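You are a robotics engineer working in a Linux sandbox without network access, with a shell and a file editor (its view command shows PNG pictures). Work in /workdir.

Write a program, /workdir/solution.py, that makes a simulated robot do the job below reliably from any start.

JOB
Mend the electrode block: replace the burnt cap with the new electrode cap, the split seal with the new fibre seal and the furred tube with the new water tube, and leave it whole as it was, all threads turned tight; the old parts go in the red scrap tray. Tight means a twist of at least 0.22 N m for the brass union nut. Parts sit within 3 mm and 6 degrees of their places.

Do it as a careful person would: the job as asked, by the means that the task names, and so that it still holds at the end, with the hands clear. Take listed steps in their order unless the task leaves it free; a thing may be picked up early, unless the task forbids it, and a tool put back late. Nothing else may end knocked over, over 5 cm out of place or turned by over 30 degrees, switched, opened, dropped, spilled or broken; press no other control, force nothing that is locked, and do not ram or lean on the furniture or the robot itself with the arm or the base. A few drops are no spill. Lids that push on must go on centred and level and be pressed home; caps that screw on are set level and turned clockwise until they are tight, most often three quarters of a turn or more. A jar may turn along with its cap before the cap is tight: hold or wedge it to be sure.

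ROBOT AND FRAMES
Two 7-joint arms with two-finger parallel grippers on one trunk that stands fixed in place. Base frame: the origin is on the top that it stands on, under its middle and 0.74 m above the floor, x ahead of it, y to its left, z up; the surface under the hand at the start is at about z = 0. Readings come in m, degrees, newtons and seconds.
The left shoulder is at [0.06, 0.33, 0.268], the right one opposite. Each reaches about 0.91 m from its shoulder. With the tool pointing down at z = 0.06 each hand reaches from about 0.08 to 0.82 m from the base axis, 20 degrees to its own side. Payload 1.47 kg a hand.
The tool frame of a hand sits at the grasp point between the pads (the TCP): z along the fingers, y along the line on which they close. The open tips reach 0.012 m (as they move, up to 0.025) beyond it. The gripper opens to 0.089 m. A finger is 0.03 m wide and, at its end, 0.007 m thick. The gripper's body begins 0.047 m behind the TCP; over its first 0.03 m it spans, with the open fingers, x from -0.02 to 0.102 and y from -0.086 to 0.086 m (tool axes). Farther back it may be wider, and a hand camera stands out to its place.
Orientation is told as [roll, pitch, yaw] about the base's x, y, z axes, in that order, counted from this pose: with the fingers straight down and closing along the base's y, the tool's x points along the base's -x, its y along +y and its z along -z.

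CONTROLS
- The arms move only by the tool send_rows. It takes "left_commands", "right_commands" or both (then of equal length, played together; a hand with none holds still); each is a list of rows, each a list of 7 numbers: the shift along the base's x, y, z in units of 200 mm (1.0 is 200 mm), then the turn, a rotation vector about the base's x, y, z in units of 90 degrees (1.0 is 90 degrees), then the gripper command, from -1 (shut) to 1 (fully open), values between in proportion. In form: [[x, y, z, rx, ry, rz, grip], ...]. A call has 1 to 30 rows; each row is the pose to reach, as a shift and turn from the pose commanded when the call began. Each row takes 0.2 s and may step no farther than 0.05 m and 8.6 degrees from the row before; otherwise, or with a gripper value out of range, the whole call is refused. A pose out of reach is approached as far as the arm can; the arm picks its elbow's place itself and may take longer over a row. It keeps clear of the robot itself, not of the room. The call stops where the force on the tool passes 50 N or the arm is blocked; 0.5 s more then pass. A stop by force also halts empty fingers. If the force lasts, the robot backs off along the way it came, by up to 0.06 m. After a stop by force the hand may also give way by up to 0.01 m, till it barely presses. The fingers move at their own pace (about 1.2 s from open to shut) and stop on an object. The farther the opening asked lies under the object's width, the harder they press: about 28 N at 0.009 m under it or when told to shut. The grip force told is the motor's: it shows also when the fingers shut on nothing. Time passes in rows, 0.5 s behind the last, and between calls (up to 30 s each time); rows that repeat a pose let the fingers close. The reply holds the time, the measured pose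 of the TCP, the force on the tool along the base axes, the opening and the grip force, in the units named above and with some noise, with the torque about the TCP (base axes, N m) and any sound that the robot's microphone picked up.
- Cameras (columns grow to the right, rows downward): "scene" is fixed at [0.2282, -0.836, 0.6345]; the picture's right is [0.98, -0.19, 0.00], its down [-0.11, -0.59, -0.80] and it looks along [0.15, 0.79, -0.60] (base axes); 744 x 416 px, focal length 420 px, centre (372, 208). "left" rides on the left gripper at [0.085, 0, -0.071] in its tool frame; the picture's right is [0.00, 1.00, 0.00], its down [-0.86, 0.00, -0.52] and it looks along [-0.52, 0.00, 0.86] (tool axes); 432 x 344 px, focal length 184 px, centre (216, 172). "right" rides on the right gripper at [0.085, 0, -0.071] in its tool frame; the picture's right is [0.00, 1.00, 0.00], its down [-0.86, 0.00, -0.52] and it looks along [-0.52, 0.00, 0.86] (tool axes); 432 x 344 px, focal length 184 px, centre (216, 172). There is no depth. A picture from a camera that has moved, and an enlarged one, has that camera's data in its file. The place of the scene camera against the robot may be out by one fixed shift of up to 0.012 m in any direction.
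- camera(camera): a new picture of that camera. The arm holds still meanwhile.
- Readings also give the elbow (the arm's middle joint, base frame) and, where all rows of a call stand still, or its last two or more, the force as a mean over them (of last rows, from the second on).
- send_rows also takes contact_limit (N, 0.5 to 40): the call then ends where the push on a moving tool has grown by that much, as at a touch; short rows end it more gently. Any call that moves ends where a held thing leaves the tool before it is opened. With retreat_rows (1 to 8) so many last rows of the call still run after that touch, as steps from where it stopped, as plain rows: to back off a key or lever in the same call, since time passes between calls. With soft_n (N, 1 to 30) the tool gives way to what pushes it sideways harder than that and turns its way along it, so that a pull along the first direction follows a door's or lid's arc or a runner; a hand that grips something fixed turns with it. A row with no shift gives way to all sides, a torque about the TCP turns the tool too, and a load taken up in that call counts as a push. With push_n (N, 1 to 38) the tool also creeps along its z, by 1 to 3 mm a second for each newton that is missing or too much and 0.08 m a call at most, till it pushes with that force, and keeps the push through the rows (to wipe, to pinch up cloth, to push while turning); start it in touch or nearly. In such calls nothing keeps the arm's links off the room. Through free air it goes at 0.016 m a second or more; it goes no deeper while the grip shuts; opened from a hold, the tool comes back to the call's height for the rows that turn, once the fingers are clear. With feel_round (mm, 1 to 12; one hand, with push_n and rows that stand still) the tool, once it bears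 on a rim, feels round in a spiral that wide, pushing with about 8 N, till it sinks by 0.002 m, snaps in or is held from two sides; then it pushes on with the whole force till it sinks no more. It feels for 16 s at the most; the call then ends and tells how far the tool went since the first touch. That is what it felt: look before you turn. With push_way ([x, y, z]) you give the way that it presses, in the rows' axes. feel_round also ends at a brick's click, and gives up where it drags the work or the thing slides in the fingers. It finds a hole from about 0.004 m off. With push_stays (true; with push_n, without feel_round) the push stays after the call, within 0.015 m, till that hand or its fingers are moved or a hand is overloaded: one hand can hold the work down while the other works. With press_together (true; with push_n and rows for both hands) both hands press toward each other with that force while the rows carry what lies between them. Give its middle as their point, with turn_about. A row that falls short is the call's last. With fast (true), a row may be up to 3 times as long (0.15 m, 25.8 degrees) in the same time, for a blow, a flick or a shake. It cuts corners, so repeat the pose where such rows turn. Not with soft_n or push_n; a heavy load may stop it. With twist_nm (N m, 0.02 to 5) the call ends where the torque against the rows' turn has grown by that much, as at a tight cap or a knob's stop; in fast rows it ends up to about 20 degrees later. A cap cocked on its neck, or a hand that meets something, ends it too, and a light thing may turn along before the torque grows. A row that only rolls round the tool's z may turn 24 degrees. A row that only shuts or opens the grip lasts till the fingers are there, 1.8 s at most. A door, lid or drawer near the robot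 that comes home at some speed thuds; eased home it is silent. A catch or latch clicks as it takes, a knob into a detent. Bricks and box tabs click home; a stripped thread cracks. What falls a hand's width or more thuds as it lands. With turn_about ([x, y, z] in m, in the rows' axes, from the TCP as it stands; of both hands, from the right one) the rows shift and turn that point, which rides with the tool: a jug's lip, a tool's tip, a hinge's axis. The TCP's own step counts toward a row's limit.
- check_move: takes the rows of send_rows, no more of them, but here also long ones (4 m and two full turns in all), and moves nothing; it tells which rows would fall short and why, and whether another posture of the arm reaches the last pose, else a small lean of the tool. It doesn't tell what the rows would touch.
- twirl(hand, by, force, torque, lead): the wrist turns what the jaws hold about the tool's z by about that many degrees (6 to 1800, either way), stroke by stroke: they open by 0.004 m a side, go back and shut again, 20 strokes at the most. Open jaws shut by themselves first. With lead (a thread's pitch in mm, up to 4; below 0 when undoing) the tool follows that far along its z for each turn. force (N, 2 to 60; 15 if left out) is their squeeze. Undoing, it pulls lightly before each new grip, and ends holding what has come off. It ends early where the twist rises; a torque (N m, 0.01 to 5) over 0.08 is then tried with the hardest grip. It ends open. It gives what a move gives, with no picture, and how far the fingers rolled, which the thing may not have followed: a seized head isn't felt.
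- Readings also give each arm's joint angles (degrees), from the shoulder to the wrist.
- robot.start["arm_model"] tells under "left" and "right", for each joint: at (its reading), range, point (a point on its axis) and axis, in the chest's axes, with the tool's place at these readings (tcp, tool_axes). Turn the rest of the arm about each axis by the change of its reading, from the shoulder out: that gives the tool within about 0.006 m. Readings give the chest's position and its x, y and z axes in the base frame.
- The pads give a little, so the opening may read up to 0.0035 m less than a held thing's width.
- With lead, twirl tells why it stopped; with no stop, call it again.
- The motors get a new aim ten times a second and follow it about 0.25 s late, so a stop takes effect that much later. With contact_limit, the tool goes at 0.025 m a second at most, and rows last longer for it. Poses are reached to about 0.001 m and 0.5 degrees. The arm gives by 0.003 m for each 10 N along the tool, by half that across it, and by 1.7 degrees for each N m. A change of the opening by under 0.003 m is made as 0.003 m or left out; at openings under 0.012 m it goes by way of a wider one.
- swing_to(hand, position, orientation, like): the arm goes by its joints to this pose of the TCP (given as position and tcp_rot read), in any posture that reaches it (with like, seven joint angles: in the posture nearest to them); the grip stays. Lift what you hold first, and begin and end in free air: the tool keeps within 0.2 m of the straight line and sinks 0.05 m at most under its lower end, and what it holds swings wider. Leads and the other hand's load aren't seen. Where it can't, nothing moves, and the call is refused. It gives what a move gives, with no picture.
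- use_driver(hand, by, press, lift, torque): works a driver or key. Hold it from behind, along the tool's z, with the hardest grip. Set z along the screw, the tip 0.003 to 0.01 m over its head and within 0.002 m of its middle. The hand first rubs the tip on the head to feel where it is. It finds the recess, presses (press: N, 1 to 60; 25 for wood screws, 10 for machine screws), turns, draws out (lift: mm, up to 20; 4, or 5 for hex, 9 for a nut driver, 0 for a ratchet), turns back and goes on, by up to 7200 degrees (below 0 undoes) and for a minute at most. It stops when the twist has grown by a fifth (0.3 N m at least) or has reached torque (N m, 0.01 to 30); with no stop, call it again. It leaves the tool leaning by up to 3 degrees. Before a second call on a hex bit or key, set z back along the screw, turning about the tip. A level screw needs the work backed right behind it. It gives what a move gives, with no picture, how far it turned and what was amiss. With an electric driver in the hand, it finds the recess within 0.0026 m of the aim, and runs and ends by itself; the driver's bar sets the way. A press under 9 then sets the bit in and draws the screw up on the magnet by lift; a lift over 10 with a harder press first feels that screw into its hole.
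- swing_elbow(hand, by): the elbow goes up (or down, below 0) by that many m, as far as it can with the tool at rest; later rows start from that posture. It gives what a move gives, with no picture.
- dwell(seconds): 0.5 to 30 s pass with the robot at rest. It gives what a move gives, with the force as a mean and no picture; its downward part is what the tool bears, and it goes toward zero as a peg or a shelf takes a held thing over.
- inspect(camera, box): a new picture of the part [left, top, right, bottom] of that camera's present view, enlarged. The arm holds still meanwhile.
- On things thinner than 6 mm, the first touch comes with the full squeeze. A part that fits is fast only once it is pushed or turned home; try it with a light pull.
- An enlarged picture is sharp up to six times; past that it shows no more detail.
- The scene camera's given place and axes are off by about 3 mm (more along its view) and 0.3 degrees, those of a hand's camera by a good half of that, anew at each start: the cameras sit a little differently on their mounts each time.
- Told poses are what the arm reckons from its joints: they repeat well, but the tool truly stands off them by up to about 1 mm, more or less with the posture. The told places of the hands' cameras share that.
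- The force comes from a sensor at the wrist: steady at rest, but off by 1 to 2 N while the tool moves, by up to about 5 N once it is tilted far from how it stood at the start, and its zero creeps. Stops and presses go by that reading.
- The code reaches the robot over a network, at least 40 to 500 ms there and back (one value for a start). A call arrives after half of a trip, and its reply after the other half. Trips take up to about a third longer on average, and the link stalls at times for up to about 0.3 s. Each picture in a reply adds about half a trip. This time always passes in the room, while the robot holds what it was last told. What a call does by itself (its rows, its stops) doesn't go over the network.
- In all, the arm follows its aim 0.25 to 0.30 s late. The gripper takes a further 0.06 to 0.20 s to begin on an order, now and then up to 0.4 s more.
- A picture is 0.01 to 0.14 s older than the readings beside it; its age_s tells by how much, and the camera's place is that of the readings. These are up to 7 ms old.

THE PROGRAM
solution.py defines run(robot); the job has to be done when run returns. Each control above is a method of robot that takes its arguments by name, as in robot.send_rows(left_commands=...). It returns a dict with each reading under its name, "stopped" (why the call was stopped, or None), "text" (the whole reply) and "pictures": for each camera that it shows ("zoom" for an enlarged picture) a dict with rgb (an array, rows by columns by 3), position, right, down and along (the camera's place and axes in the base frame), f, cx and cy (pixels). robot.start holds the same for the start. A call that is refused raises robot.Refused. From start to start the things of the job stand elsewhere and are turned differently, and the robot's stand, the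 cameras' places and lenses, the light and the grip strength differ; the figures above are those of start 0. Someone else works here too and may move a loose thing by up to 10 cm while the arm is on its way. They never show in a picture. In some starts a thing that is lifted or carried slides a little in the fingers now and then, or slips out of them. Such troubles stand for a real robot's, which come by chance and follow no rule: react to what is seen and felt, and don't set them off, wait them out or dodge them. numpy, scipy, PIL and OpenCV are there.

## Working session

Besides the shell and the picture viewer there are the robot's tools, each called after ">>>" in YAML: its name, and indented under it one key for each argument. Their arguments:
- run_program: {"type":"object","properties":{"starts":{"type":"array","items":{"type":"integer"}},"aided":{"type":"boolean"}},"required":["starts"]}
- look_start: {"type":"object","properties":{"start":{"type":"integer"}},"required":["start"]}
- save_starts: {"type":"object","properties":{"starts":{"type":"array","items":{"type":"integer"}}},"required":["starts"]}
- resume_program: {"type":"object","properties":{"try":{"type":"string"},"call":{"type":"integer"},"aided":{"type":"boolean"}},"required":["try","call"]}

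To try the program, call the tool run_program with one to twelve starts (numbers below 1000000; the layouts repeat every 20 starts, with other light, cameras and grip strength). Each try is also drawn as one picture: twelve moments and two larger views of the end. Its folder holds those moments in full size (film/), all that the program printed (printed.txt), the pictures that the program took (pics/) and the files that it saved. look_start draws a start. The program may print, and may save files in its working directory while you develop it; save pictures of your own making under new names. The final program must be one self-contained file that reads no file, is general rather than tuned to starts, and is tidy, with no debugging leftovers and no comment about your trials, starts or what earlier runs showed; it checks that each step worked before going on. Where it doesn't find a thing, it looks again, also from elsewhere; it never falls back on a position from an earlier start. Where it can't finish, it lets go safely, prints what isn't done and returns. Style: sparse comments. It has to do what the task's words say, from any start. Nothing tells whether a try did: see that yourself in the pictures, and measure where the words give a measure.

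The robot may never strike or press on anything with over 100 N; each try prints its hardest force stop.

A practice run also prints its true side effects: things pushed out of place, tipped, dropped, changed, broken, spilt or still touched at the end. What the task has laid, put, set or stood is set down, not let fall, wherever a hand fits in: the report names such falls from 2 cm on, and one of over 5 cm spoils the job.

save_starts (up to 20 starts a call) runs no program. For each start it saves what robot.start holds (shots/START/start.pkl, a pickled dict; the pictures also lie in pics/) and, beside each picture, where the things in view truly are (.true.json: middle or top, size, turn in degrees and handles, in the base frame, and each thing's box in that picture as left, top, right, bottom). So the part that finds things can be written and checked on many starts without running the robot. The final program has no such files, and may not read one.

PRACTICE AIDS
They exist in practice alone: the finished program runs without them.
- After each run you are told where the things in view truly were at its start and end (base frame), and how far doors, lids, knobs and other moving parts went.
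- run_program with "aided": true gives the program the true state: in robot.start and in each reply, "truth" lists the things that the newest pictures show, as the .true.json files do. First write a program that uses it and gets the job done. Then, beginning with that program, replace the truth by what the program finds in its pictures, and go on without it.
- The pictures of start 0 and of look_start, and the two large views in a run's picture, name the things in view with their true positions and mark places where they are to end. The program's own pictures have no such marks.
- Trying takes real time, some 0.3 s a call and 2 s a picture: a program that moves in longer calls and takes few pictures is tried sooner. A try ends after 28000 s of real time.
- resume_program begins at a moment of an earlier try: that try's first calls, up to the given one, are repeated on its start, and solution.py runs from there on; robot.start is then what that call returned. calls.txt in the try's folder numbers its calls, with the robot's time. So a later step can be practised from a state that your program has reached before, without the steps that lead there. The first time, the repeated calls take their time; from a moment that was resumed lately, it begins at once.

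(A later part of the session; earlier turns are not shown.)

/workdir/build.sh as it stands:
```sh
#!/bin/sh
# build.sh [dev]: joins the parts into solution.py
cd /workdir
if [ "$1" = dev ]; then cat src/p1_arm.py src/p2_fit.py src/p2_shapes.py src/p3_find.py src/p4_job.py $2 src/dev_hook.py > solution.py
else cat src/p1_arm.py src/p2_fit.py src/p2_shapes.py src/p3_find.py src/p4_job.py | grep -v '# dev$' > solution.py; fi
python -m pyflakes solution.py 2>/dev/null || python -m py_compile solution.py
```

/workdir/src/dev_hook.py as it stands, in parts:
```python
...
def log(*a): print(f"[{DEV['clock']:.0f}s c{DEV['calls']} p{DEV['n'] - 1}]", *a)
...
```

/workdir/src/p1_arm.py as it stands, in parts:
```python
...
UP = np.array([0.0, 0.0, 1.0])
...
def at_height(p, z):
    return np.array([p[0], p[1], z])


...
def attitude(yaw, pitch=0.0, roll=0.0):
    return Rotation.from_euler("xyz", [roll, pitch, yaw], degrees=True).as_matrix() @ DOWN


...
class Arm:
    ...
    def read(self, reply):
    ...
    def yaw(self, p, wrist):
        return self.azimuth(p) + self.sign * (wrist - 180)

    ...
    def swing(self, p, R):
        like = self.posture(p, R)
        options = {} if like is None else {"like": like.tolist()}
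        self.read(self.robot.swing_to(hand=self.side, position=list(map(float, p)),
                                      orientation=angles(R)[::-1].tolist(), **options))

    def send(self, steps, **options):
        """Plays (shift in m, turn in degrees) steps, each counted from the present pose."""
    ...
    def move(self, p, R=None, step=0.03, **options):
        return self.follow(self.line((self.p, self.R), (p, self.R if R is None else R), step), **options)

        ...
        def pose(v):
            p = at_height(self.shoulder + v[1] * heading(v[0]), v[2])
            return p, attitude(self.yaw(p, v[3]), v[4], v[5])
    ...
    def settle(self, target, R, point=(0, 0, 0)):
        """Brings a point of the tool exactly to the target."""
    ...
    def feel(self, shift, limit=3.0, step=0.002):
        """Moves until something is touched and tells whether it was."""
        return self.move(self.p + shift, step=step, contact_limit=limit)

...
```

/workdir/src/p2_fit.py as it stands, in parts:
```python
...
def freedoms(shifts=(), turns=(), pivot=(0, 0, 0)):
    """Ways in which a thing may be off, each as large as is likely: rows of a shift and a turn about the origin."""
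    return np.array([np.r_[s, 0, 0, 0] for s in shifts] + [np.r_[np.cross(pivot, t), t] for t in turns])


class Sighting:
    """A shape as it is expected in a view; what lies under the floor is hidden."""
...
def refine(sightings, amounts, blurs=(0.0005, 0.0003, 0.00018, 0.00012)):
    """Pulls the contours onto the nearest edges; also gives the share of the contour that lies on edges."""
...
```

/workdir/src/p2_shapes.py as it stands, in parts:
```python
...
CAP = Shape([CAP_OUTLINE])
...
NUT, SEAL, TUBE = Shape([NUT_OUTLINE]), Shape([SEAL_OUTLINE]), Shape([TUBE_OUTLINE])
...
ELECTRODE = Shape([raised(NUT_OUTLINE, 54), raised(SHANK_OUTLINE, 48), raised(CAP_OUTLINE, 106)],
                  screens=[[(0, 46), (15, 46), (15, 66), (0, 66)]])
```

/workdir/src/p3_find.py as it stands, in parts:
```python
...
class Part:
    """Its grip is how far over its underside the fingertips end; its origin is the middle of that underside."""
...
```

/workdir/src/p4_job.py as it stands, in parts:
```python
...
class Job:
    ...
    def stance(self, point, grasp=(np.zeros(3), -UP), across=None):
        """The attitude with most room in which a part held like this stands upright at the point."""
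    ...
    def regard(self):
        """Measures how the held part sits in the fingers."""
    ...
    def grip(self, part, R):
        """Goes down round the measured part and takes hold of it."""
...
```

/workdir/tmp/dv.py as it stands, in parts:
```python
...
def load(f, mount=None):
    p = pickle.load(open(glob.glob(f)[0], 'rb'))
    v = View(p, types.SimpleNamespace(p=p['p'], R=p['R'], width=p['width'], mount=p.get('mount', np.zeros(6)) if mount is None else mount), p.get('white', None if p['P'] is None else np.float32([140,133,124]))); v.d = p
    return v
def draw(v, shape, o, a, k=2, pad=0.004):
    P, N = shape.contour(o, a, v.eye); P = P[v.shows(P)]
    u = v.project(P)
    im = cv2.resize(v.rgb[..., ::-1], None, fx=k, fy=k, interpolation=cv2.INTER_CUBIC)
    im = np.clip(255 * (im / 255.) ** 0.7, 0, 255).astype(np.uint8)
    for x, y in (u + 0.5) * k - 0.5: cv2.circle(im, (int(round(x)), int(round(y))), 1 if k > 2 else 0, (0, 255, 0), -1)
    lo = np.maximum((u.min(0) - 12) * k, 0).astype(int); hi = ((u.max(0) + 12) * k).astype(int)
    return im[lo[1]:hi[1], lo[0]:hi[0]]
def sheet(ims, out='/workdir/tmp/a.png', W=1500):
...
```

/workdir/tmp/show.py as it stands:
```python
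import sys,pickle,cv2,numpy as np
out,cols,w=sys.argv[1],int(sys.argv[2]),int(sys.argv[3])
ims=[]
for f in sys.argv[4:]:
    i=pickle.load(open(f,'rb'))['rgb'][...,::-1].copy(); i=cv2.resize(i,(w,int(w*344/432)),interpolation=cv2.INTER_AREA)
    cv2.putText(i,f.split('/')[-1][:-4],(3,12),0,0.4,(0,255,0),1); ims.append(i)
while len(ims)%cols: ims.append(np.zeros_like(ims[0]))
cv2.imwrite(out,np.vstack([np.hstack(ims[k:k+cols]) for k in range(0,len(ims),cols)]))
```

View /workdir/runs/020_start23/film.png

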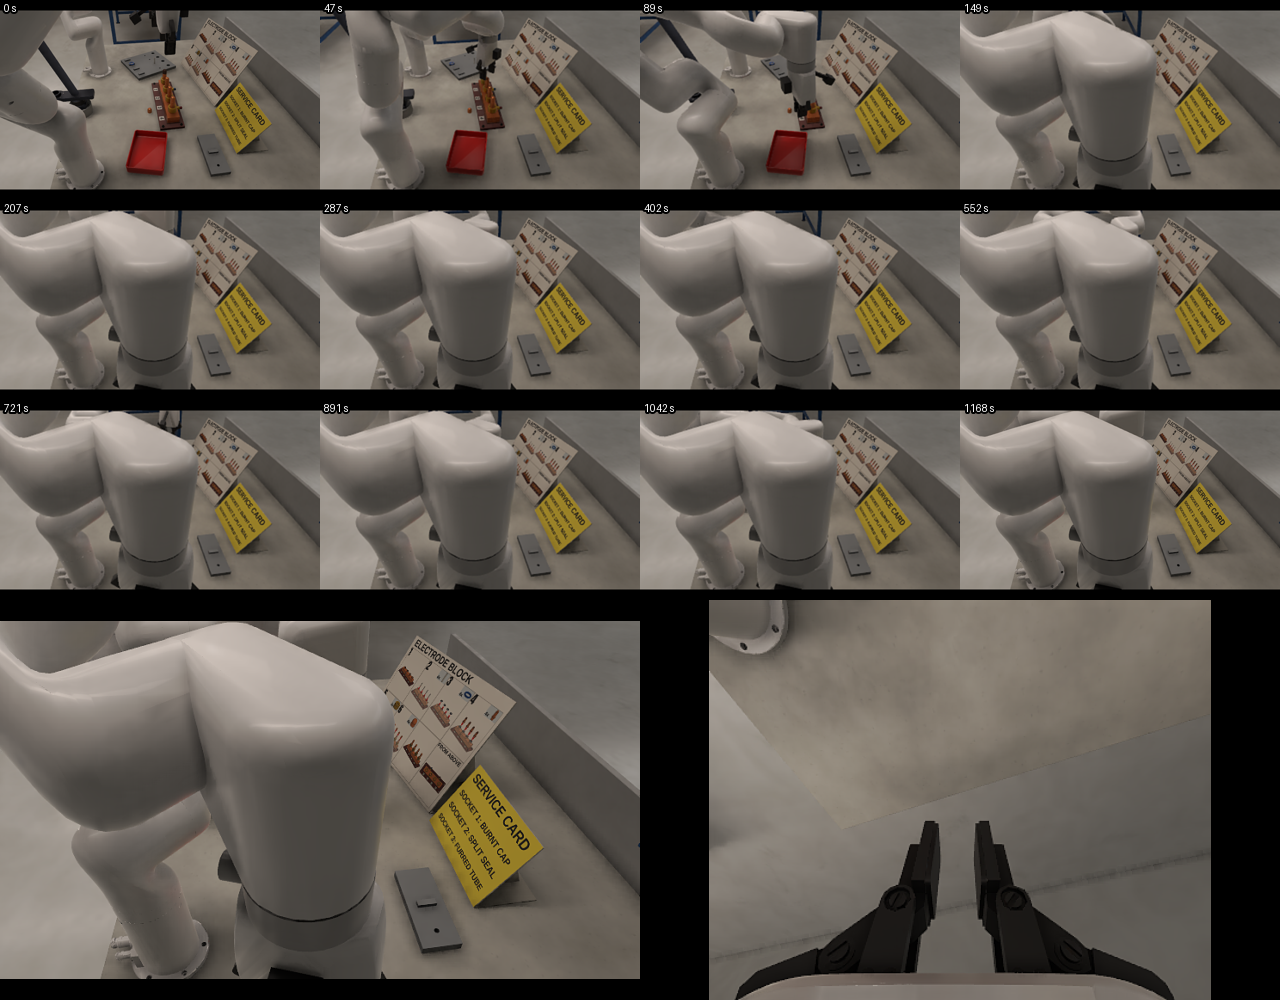

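```bash
cd /workdir && nproc && ls -la --time-style=full-iso runs/020_start23 | awk '{print $7,$9}' | cut -c1-8,19- | head -20; sed -n 325,340p runs/020_start23/calls.txt | cut -c1-260; python - <<'E'
import pickle,glob,numpy as np
np.set_printoptions(precision=0,suppress=True,linewidth=200)
for f in sorted(glob.glob('runs/020_start23/0*.pkl')):
    d=pickle.load(open(f,'rb'))
    if d['side']=='left': print(f[-16:-4].split('/')[-1],d['call'],d['p']*1000,d['joints'])
E
```

```text
2
 
09:34:33 .
09:07:41 ..
09:07:52 000_look_round.pkl
09:07:57 001_look_round.pkl
09:08:06 002_look_round.pkl
09:08:14 003_look_round.pkl
09:08:21 004_calibrate.pkl
09:08:25 005_calibrate.pkl
09:08:29 006_calibrate.pkl
09:08:32 007_calibrate.pkl
09:08:40 008_locate.pkl
09:08:43 009_locate.pkl
09:09:06 010_regard.pkl
09:09:18 011_overlook.pkl
09:09:26 012_regard.pkl
09:09:43 013_calibrate.pkl
09:09:46 014_calibrate.pkl
09:09:49 015_calibrate.pkl
09:09:53 016_calibrate.pkl
325 603.5 s send_rows
326 603.9 s inspect
327 606.9 s send_rows
328 610.8 s send_rows
329 611.2 s inspect
330 614.1 s send_rows
331 614.5 s inspect
332 617.5 s send_rows
333 621.3 s send_rows
334 623.1 s send_rows
335 624.2 s send_rows
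336 625.3 s send_rows
337 626.4 s send_rows
338 628.2 s send_rows
339 631.9 s send_rows
340 633.2 s send_rows
0_look_round 3 [342. 432. 360.] [-12. -24.  -0. 118.  -9.  99. 142.]
1_look_round 5 [339. 135. 360.] [  32.  -20.   -1.  114.    6.   94. -139.]
13_calibrate 48 [402.  35. 239.] [-47. -26.  77. 118.  27.  70.  69.]
14_calibrate 50 [403.  36. 240.] [-19.  -7.  57. 119.   6.  65. -96.]
15_calibrate 52 [403.  37. 160.] [-18.   2.  59. 127.  -3.  52. -88.]
16_calibrate 54 [403.  37. 161.] [ -7.   2.  48. 127.  -2.  52.  92.]
017_locate 56 [401. 107. 166.] [  -0.   -9.   33.  136.    6.   52. -110.]
018_locate 58 [401. 107. 166.] [-23. -13.  55. 136.  13.  53.  65.]
019_overlook 61 [280.  -4. 221.] [  15.  -16.   38.  131.   11.   62. -144.]
020_locate 63 [308. -45.  87.] [  15.   12.   42.  132.  -12.   40. -111.]
021_regard 71 [309. -44.  28.] [  19.   21.   36.  132.  -23.   32. -103.]
022_regard 73 [400. 105. 160.] [ -5.  -8.  38. 136.   7.  51. -80.]
023_locate 118 [401.  36. 167.] [  4.   1.  36. 127.  -1.  53. -90.]
024_locate 120 [401.  38. 166.] [  8.   1.  33. 126.  -1.  53.  90.]
025_locate 123 [459. 325. 140.] [ -15.   -6.   15.  139.    2.   47. -122.]
026_locate 125 [459. 326. 139.] [-22.  -6.  23. 139.   4.  47.  58.]
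027_regard 156 [400.  35. 100.] [ 34.   7.   7. 131.  -1.  41. 151.]
028_regard 159 [279.  30.  52.] [  58.    2.   -4.  149.    0.   29. -120.]
029_regard 175 [400.  36. 107.] [ 46.   6.  -5. 131.   1.  42. -76.]
030_regard 178 [460. 326.  96.] [  31.   -1.  -30.  142.   -0.   39. -120.]
035_overlook 212 [292. 369. 220.] [-48. -58.  30. 156.  26.  80. -27.]
036_locate 214 [246. 358. 110.] [-36. -63.  35. 177.  33.  67. -10.]
037_regard 226 [245. 360.  50.] [ 36. -71. -70. 178. -69.  72.  58.]
038_regard 228 [400.  34. 124.] [143. -62. -86. 124. -65.  79. -45.]
039_locate 236 [400.  35. 146.] [142. -61. -83. 123. -62.  80. -47.]
040_locate 238 [459. 325. 125.] [ 96. -74. -78. 134. -70.  88. -70.]
041_locate 240 [459. 325. 125.] [ 89. -45. -82. 136. -52.  65.  99.]
042_regard 253 [460. 326.  65.] [ 96. -77. -86. 136. -78.  83. -69.]
043_regard 257 [400.  35. 160.] [139.  -9. -96. 127. -12.  52. 114.]
044_locate 264 [280.  28.  92.] [143. -66. -82. 141. -69.  76. -71.]
045_regard 273 [280.  28.  32.] [146. -67. -93. 142. -78.  70. -69.]
046_regard 275 [401.  35. 179.] [140. -54. -80. 122. -54.  79. -35.]
047_locate 324 [401. -33. 167.] [156. -54. -89. 112. -56.  79. -52.]
048_locate 326 [402. -32. 166.] [ 165.  -22. -112.  115.  -24.   59.  107.]
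049_locate 329 [459. 324. 140.] [ 94. -67. -77. 134. -64.  83. -72.]
050_locate 331 [459. 325. 139.] [ 82. -31. -78. 137. -37.  56.  89.]
051_regard 359 [400. -36.  98.] [ 171.  -30. -119.  118.  -34.   52.  173.]
052_regard 362 [280. -40.  51.] [160. -77. -90. 130. -80.  82. -70.]
053_regard 374 [400. -36. 108.] [158. -68. -90. 114. -70.  81. -31.]
054_regard 377 [459. 325.  95.] [ 97. -86. -79. 135. -79.  94. -68.]
059_locate 410 [378. 353. 129.] [ -21.  -22.   17.  155.    9.   46. -127.]
060_locate 412 [380. 354. 129.] [-55. -31.  51. 154.  31.  52.  36.]
061_regard 421 [379. 355.  69.] [ -23.  -11.   19.  159.    7.   32. -126.]
062_regard 424 [400. -35. 146.] [  1.  16.  49. 118. -15.  53. -64.]
063_locate 524 [400. -36. 146.] [ 13.  14.  36. 117. -10.  52. -68.]
064_locate 534 [400. -36. 146.] [ 14.  14.  36. 117. -10.  52. -68.]
065_locate 544 [400. -35. 146.] [ 14.  13.  35. 118.  -9.  52. -68.]
066_locate 554 [400. -36. 147.] [ 10.  14.  39. 117. -11.  52. -67.]
067_locate 556 [460. 325. 126.] [ -14.   -4.   15.  140.    2.   45. -121.]
068_locate 558 [460. 324. 126.] [-19.  -4.  20. 140.   2.  45.  58.]
069_regard 571 [460. 326.  66.] [ -10.    4.   10.  143.   -2.   33. -118.]
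070_regard 575 [400. -35. 159.] [ 11.  12.  38. 117.  -9.  54. 111.]
071_run 699 [404. -36. 117.] [116.  64. -89. 113.  65.  79. 176.]
```

```bash
cd /workdir
cat src/dev_resume.py; cat > tmp/e1.py <<'E'


def run(robot):
    robot.start['pictures'] = pickle.load(open('/workdir/shots/0/start.pkl', 'rb'))['pictures']
    arm = Arm(robot, "left")
    arm.opening = 0
    np.set_printoptions(precision=2, suppress=True)
    rng = np.random.default_rng(0)
    seat = np.array([0.4003, 0.1050, 0.1065])
    R = arm.R
    point = np.array([0.00014, 0, 0.02747])
    under = lambda: arm.p + arm.R @ point
    for k in range(5):
        arm.move(seat + UP * 0.06 + np.r_[rng.normal(0, 0.02, 2), 0] - R @ point, R)
        out = []
        for h, kw in ((0.035, {}), (0.025, {}), (0.019, {}), (0.011, dict(step=0.003, contact_limit=3))):
            arm.move(seat + UP * h - R @ point, R, **kw)
            out.append((under() - seat - UP * h) * 1000)
        log(*out, np.degrees(Rotation.from_matrix(R @ arm.R.T).as_rotvec()))
    for off, kw in (((0.8, 0), dict(push_n=8, soft_n=1)), ((0, 1.5), dict(push_n=8, soft_n=1)), ((1.5, 0), dict(push_n=10, feel_round=4)), ((-2, -2), dict(push_n=10, feel_round=4))):
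        aim = seat + np.r_[off, 0] / 1000
        for h in (0.025, 0.017, 0.011):
            arm.move(aim + UP * h - R @ point, R)
        arm.feel(-UP * 0.012, 3, 0.003)
        log('touch', (under() - seat) * 1000)
        arm.send([(np.zeros(3), np.zeros(3))] * (8 if 'soft_n' in kw else 2), **kw)
        log(off, kw, (under() - seat) * 1000, arm.force, np.degrees(Rotation.from_matrix(R @ arm.R.T).as_rotvec()), arm.stop, [l for l in arm.text.split('\n') if not l.startswith(('left_', 'right_', 'chest', 'clock'))])
        arm.move(arm.p + UP * 0.02, step=0.005)
        log('up', (under() - seat) * 1000)
E
./build.sh dev tmp/e1.py; sed -n 70,80p runs/020_start23/calls.txt
```

```text
import pickle
def resumed(robot):
    robot.start['arm_model'] = pickle.load(open('/workdir/shots/0/start.pkl', 'rb'))['arm_model']
    arms = Arm(robot, 'left'), Arm(robot, 'right')
    for A in arms: A.opening = 0 if robot.start[A.side + '_grip_force'] > 15 else A.width
    return arms
def st(A, tag=''):
    print(tag, A.p, angles(A.R).round(1), 'F', A.force, 'T', A.torque, 'w', A.width, [l[:90] for l in A.text.split('\n') if not l.startswith(('left_', 'right_', 'chest', 'clock', 'left j', 'right j'))])
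70 149.2 s send_rows
71 149.6 s inspect
72 154.3 s send_rows
73 154.7 s inspect
74 156.1 s send_rows
75 157.2 s send_rows
76 158.2 s send_rows
77 159.5 s send_rows
78 161.3 s send_rows
79 162.4 s send_rows
80 163.5 s send_rows
```

>>> resume_program:
  try: "020_start23"
  call: 73

```text
start 23: the program ran to its end; ended at 232 s after 49 calls; force stops 0; side effects: block cap0 is still touched; picture: runs/021_start23/film.png
truly, at the start (base frame, m): electrode shank middle [0.4, 0.105, 0.081], turned -90.0 degrees; fibre seal middle [0.244, 0.36, 0.028], turned -66.0 degrees; electrode shank middle [0.4, 0.035, 0.081], turned -90.0 degrees; water tube middle [0.38, 0.355, 0.032], turned -66.0 degrees; electrode shank middle [0.4, -0.035, 0.081], turned -90.0 degrees; electrode shank middle [0.4, -0.105, 0.081], turned -90.0 degrees; brass union nut middle [0.4, 0.105, 0.065], turned -90.0 degrees; electrode cap middle [0.308, -0.044, 0.011], turned 98.0 degrees; brass union nut middle [0.4, 0.035, 0.065], turned -90.0 degrees; electrode cap middle [0.4, 0.035, 0.117], turned -90.0 degrees; brass union nut middle [0.4, -0.035, 0.065], turned -90.0 degrees; electrode cap middle [0.4, -0.035, 0.117], turned -90.0 degrees; brass union nut middle [0.4, -0.105, 0.065], turned -90.0 degrees; electrode cap middle [0.4, -0.105, 0.117], turned -90.0 degrees; burnt cap middle [0.4, 0.105, 0.117], turned -90.0 degrees; scrap tray top [0.28, -0.272, 0.004], turned -104.0 degrees
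truly, at the end (base frame, m): electrode shank middle [0.4, 0.105, 0.081], turned -90.0 degrees; fibre seal middle [0.244, 0.36, 0.028], turned -66.0 degrees; electrode shank middle [0.4, 0.035, 0.081], turned -90.0 degrees; water tube middle [0.38, 0.355, 0.032], turned -66.0 degrees; electrode shank middle [0.4, -0.035, 0.081], turned -90.0 degrees; electrode shank middle [0.4, -0.105, 0.081], turned -90.0 degrees; brass union nut middle [0.4, 0.105, 0.065], turned -90.0 degrees; electrode cap middle [0.399, 0.102, 0.141], turned 172.0 degrees; brass union nut middle [0.4, 0.035, 0.065], turned -90.0 degrees; electrode cap middle [0.4, 0.035, 0.117], turned -90.0 degrees; brass union nut middle [0.4, -0.035, 0.065], turned -90.0 degrees; electrode cap middle [0.4, -0.035, 0.117], turned -90.0 degrees; brass union nut middle [0.4, -0.105, 0.065], turned -90.0 degrees; electrode cap middle [0.4, -0.105, 0.117], turned -90.0 degrees; burnt cap middle [0.27, -0.31, 0.015], turned -152.0 degrees; leaflet middle [0.672, 0.168, 0.133], turned -80.0 degrees
[161s c5 p-1] [-0.4  -0.25 -0.87] [ 0.15 -0.43  0.23] [-0.45  1.17 -0.47] [ 0.35 -0.63  0.03] [0. 0. 0.]
[167s c10 p-1] [-0.39 -0.02 -0.47] [ 0.03 -0.24 -0.07] [ 0.02  0.1  -0.47] [-0.18  0.1   0.73] [-0.06  0.13  0.  ]
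[174s c15 p-1] [-0.37 -0.81  0.23] [-0.07  0.44 -0.07] [ 0.59  0.16 -0.17] [0.2  0.1  0.43] [0.35 0.09 0.4 ]
[180s c20 p-1] [-0.88 -0.8  -1.07] [-0.23  0.81  0.13] [ 0.22 -0.8  -0.27] [-0.24 -0.05  0.73] [ 0.25 -0.19  0.1 ]
[187s c25 p-1] [-0.35  0.19 -0.27] [-0.48  0.08 -0.67] [ 0.2  -0.1   1.33] [ 0.57 -0.54 -0.17] [ 0.22  0.03 -0.  ]
[192s c29 p-1] touch [0.49 0.07 6.83]
[194s c30 p-1] (0.8, 0) {'push_n': 8, 'soft_n': 1} [0.22 0.33 0.73] [-2.7  0.   8.7] [-0.13 -0.06 -0.  ]  ["left joints allow a turn about the tool's z of: [90.0, -290.0]"]
[196s c31 p-1] up [-1.07  1.16 16.03]
[201s c35 p-1] touch [0.25 0.69 6.53]
[204s c36 p-1] (0, 1.5) {'push_n': 8, 'soft_n': 1} [0.19 0.69 0.33] [-0.2 -0.2  8. ] [ 0.38 -0.13 -0.1 ]  ["left joints allow a turn about the tool's z of: [90.0, -290.0]"]
[205s c37 p-1] up [-2.29  0.95 16.63]
[210s c41 p-1] touch [1.14 0.07 7.13]
[213s c42 p-1] (1.5, 0) {'push_n': 10, 'feel_round': 4} [-0.08  0.81  0.43] [-1.1  0.1  0.7] [-0.09  0.35 -0.1 ] stopped in row 2 (left hand): it sank and bears again, or is held from two sides; the commanded pose is now the measured one ["left joints allow a turn about the tool's z of: [90.0, -290.0]", 'the left tool went since the first touch: [-0.0018, 0.0008, -0.0068]', 'stopped in row 2 (left hand): it sank and bears again, or is held from two sides; the commanded pose is now the measured one']
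[215s c43 p-1] up [-0.08  0.41 20.03]
[220s c47 p-1] touch [-1.46 -2.53  8.13]
[230s c48 p-1] (-2, -2) {'push_n': 10, 'feel_round': 4} [-0.68 -1.24  3.23] [-1.4  0.6  0.8] [ 0.22 -0.29  0.6 ] stopped in row 2 (left hand): it sank and bears again, or is held from two sides; the commanded pose is now the measured one ["left joints allow a turn about the tool's z of: [90.0, -290.0]", 'the left tool went since the first touch: [0.0002, 0.0017, -0.0046]', 'stopped in row 2 (left hand): it sank and bears again, or is held from two sides; the commanded pose is now the measured one']
[232s c49 p-1] up [-0.37 -1.69 23.43]
```

```bash
cd /workdir
cat > tmp/e1.py <<'E'


def run(robot):
    job = Job(robot)
    arm = job.arm = job.left
    np.set_printoptions(precision=2, suppress=True)
    seat = np.array([0.3797, 0.3554, 0.006])
    tube = Part("new tube", TUBE, None, 0.008, 0.038, origin=seat)
    R = attitude(arm.yaw(seat, -120))
    arm.opening = 0.024
    arm.swing(at_height(seat, 0.2), R)
    arm.move(at_height(seat, 0.13), R)
    job.grip(tube, R)
    point = arm.grasp[0]
    under = lambda: arm.p + arm.R @ point
    for off, kw in (((0.9, 0), dict(push_n=5, soft_n=1)), ((0, 1.4), dict(push_n=5, soft_n=1)), ((1.8, 0), dict(push_n=6, feel_round=4)), ((0, 2.5), dict(push_n=6, feel_round=4)), ((-2.5, -2), dict(push_n=3, feel_round=5))):
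        arm.move(arm.p + UP * 0.02, step=0.005)
        job.regard()
        aim = seat + np.r_[off, 0] / 1000
        arm.settle(aim + UP * 0.016, R, point)
        arm.feel(-UP * 0.012, 2, 0.003)
        log('touch', (under() - seat) * 1000)
        arm.send([(np.zeros(3), np.zeros(3))] * (8 if 'soft_n' in kw else 2), **kw)
        log(off, kw, (under() - seat) * 1000, arm.force, np.degrees(Rotation.from_matrix(R @ arm.R.T).as_rotvec()), arm.stop[:110])
    arm.move(arm.p + UP * 0.02, step=0.005)
    job.regard()
E
./build.sh dev tmp/e1.py
```

```text
(no output)
```

>>> run_program:
  starts: [23]
  aided: true

```text
start 23: the program ran to its end; ended at 85 s after 52 calls; force stops 0; side effects: block tube2 is still touched; picture: runs/022_start23/film.png
truly, at the start (base frame, m): electrode shank middle [0.4, 0.105, 0.081], turned -90.0 degrees; fibre seal middle [0.244, 0.36, 0.028], turned -66.0 degrees; electrode shank middle [0.4, 0.035, 0.081], turned -90.0 degrees; water tube middle [0.38, 0.355, 0.032], turned -66.0 degrees; electrode shank middle [0.4, -0.035, 0.081], turned -90.0 degrees; electrode shank middle [0.4, -0.105, 0.081], turned -90.0 degrees; brass union nut middle [0.4, 0.105, 0.065], turned -90.0 degrees; electrode cap middle [0.308, -0.044, 0.011], turned 98.0 degrees; brass union nut middle [0.4, 0.035, 0.065], turned -90.0 degrees; electrode cap middle [0.4, 0.035, 0.117], turned -90.0 degrees; brass union nut middle [0.4, -0.035, 0.065], turned -90.0 degrees; electrode cap middle [0.4, -0.035, 0.117], turned -90.0 degrees; brass union nut middle [0.4, -0.105, 0.065], turned -90.0 degrees; electrode cap middle [0.4, -0.105, 0.117], turned -90.0 degrees; burnt cap middle [0.4, 0.105, 0.117], turned -90.0 degrees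; scrap tray top [0.28, -0.272, 0.004], turned -104.0 degrees
truly, at the end (base frame, m): electrode shank middle [0.4, 0.105, 0.081], turned -90.0 degrees; fibre seal middle [0.244, 0.36, 0.028], turned -66.0 degrees; electrode shank middle [0.4, 0.035, 0.081], turned -90.0 degrees; water tube middle [0.379, 0.354, 0.052], turned -52.0 degrees; electrode shank middle [0.4, -0.035, 0.081], turned -90.0 degrees; electrode shank middle [0.4, -0.105, 0.081], turned -90.0 degrees; brass union nut middle [0.4, 0.105, 0.065], turned -90.0 degrees; electrode cap middle [0.308, -0.044, 0.011], turned 98.0 degrees; brass union nut middle [0.4, 0.035, 0.065], turned -90.0 degrees; electrode cap middle [0.4, 0.035, 0.117], turned -90.0 degrees; brass union nut middle [0.4, -0.035, 0.065], turned -90.0 degrees; electrode cap middle [0.4, -0.035, 0.117], turned -90.0 degrees; brass union nut middle [0.4, -0.105, 0.065], turned -90.0 degrees; electrode cap middle [0.4, -0.105, 0.117], turned -90.0 degrees; burnt cap middle [0.4, 0.105, 0.117], turned -90.0 degrees; scrap tray top [0.28, -0.272, 0.004], turned -104.0 degrees
[18s c13 p-1] grip new tube 0.0081 28.0
[18s c14 p0] regard new tube nominal [-0.04  0.   63.4 ] [-0. -0.] seen [ 1.32 -0.71 63.97] [-0.95  0.12] q 0.6 w 0.0081
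[20s c16 p1] regard new tube nominal [-0.04  0.   63.4 ] [-0. -0.] seen [ 1.32 -1.43 63.13] [-0.15  0.07] q 0.84 w 0.0081
[25s c19 p1] touch [ 0.92 -0.31 11.4 ]
[27s c20 p1] (0.9, 0) {'push_n': 5, 'soft_n': 1} [ 1.22 -0.26 11.4 ] [-2.2 -0.5  6.4] [ 0.09  0.18 -0.36] 
[29s c22 p2] regard new tube nominal [-0.04  0.   63.4 ] [-0. -0.] seen [ 3.56 -0.95 62.48] [-1.9  -0.17] q 0.7 w 0.0081
[36s c27 p2] touch [ 0.62  1.49 12.  ]
[38s c28 p2] (0, 1.4) {'push_n': 5, 'soft_n': 1} [ 0.52  1.53 11.9 ] [-1.3 -0.6  6.9] [ 0.01 -0.45 -0.36] 
[40s c30 p3] regard new tube nominal [-0.04  0.   63.4 ] [-0. -0.] seen [ 1.78 -0.78 62.36] [ 0.1  -0.16] q 0.7 w 0.0081
[47s c35 p3] touch [ 1.02 -0.16 11.5 ]
[51s c36 p3] (1.8, 0) {'push_n': 6, 'feel_round': 4} [ 0.47  0.73 -0.1 ] [-0.4 -0.1  0.1] [-0.08 -0.4   0.04] stopped in row 2 (left hand): it sank and bears again, or is held from two sides; the commanded pose is now th
[53s c38 p4] regard new tube nominal [-0.04  0.   63.4 ] [-0. -0.] seen [ 1.19 -1.05 63.31] [-0.67 -0.06] q 0.71 w 0.0081
[60s c43 p4] touch [-0.03  2.88 11.7 ]
[66s c44 p4] (0, 2.5) {'push_n': 6, 'feel_round': 4} [ 0.32  1.73 -0.3 ] [-0.6 -0.1  0.5] [-0.17 -0.36  0.14] stopped in row 2 (left hand): it sank and bears again, or is held from two sides; the commanded pose is now th
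[68s c46 p5] regard new tube nominal [-0.04  0.   63.4 ] [-0. -0.] seen [ 3.2  -0.99 62.18] [-2.06 -0.02] q 0.87 w 0.0081
[72s c49 p5] touch [-2.68 -1.77 11.5 ]
[82s c50 p5] (-2.5, -2) {'push_n': 3, 'feel_round': 5} [-1.23 -1.58 -0.6 ] [0.1 0.1 0.4] [-0.35 -0.5   0.14] stopped in row 2 (left hand): it sank and bears again, or is held from two sides; the commanded pose is now th
[84s c52 p6] regard new tube nominal [-0.04  0.   63.4 ] [-0. -0.] seen [-0.81 -1.31 62.58] [1.79 0.06] q 0.81 w 0.0077
```

```bash
cd /workdir
R=runs/020_start23; python tmp/show.py tmp/a.png 4 380 $R/031_* $R/039_* $R/055_* $R/063_* $R/059_* $R/062_* $R/022_* $R/046_* $R/051_* $R/052_* $R/043_* $R/038_*; python - <<'E'
import pickle,numpy as np
s=pickle.load(open('/workdir/shots/0/start.pkl','rb'))
print(np.array(s['arm_model']['left']['range']).round().tolist()); print([k for k in s]); print(s['text'][-600:])
E
```

```text
[[-175.0, 175.0], [-116.0, 118.0], [-175.0, 175.0], [-3.0, 181.0], [-175.0, 175.0], [-95.0, 178.0], [-175.0, 175.0]]
['stopped', 'text', 'clock', 'left_position', 'left_tcp_rot', 'left_wrist_force', 'left_wrist_torque', 'left_gripper_width', 'left_grip_force', 'left_joint angles', 'left_elbow', 'right_position', 'right_tcp_rot', 'right_wrist_force', 'right_wrist_torque', 'right_gripper_width', 'right_grip_force', 'right_joint angles', 'right_elbow', 'chest position', 'chest axes', 'pictures', 'arm_model']
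0]
left_wrist_torque: [0.0, 0.0, 0.0]
left_gripper_width: 0.0888
left_grip_force: 0.1
left_joint angles: [42.1, -13.9, -3.9, 116.0, -1.1, 77.7, -141.5]
left_elbow: [0.0478, 0.3459, 0.5649]
right_position: [0.4224, -0.2611, 0.3754]
right_tcp_rot: [0.1, 0.0, 0.0]
right_wrist_force: [0.0, 0.0, 0.0]
right_wrist_torque: [0.0, 0.0, 0.0]
right_gripper_width: 0.0888
right_grip_force: 0.1
right_joint angles: [88.8, -42.8, -49.9, 110.8, -31.6, 98.5, -137.5]
right_elbow: [0.0959, -0.5049, 0.506]
chest position: [-0.0001, -0.0, 0.2679]
chest axes: [[1.0, -0.0002, 0.0], [0.0002, 1.0, 0.0], [0.0, 0.0, 1.0]]
```

View /workdir/tmp/a.png

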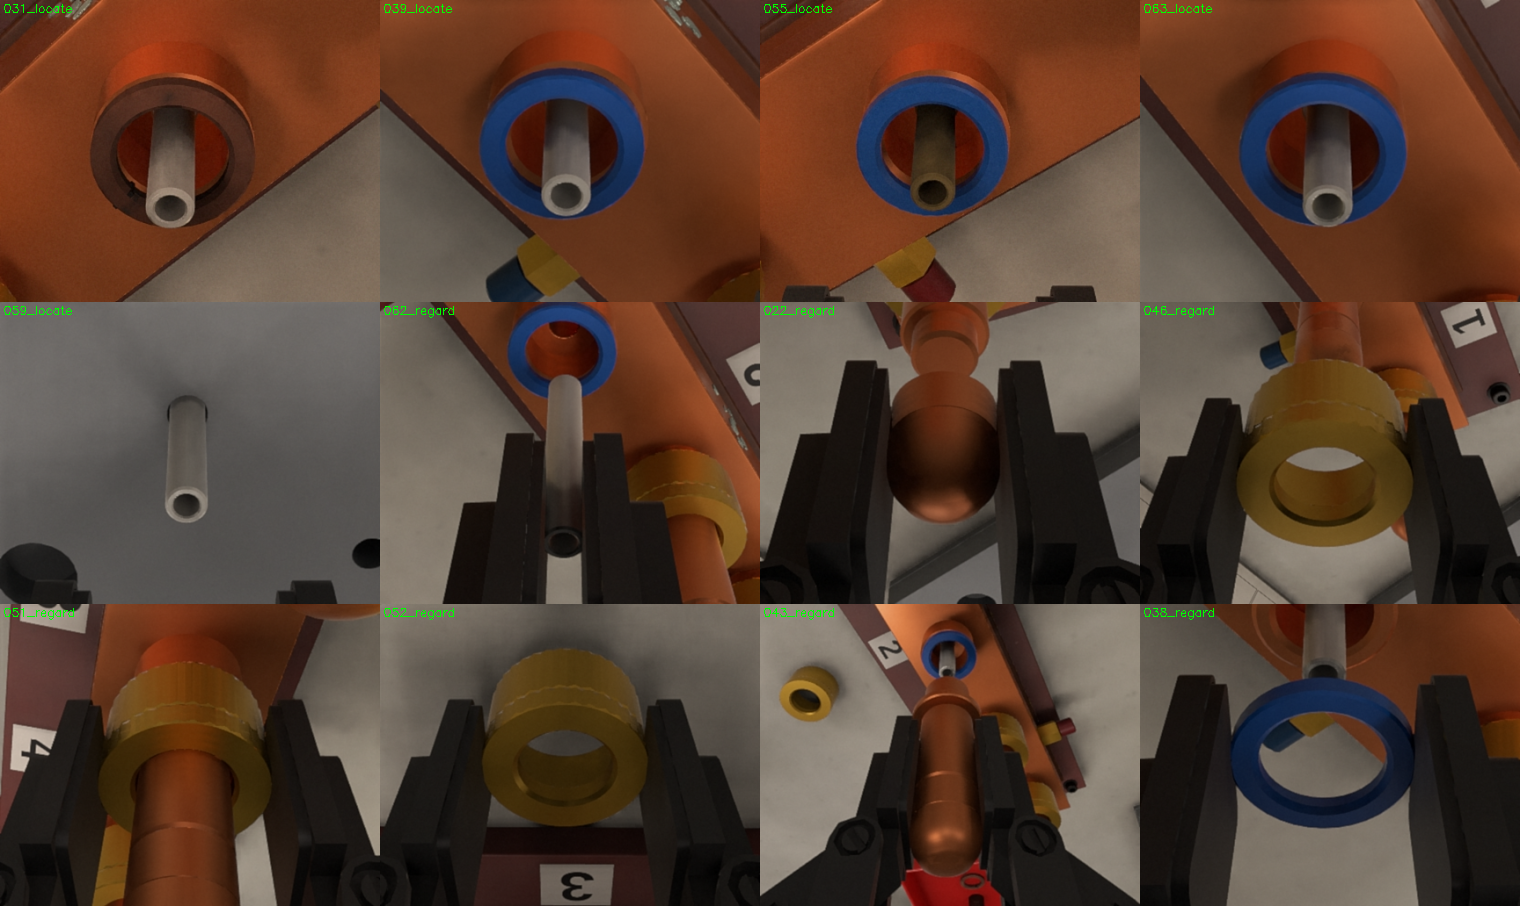

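```bash
cd /workdir && cat > tmp/t10.py <<'E'
exec(open('/workdir/tmp/dv.py').read())
R='/workdir/runs/020_start23/'
ims=[]
def inhand(f, shape, z, x=0):
    v=load(R+f); p,Rr,_=v.hand
    o=p+Rr@[x,0,z]; a=-Rr[:,2]
    s=Sighting(shape,v,o,a,freedoms([0.0005*Rr[:,0],0.0005*Rr[:,1],0.0005*Rr[:,2]]))
    am,q=refine([s],np.zeros(3)); print(f,am*.5,q)
    ims.append(draw(v,shape,*s.pose(am),k=3 if shape is not NUT else 2))
inhand('022*',CAP,.02747); inhand('046*',NUT,.033); 
for f,shape,o in (('020*',CAP,[.3085,-.0445,0]),('044*',NUT,[.28,.0288,0]),('024*',ELECTRODE,[.4004,.0349,0])):
    v=load(R+f); o=np.array(o)
    s=Sighting(shape,v,o,UP,freedoms(np.diag([.002,.002,.0002])))
    am,q=refine([s],np.zeros(3)); print(f,am*[2,2,.2],q)
    ims.append(draw(v,shape,*s.pose(am),k=3 if shape is not NUT else 2))
sheet(ims,W=1800)
E
python tmp/t10.py
```

```text
022* [-0.16 -0.15 -0.07] 0.7238805970149254
046* [ 0.03 -0.36  0.56] 0.7246653919694073
020* [-0.02 -0.06  0.02] 0.782258064516129
044* [-0.48  0.02 -0.13] 0.5805243445692884
024* [-0.04 -0.11 -0.1 ] 0.5993740219092332
```

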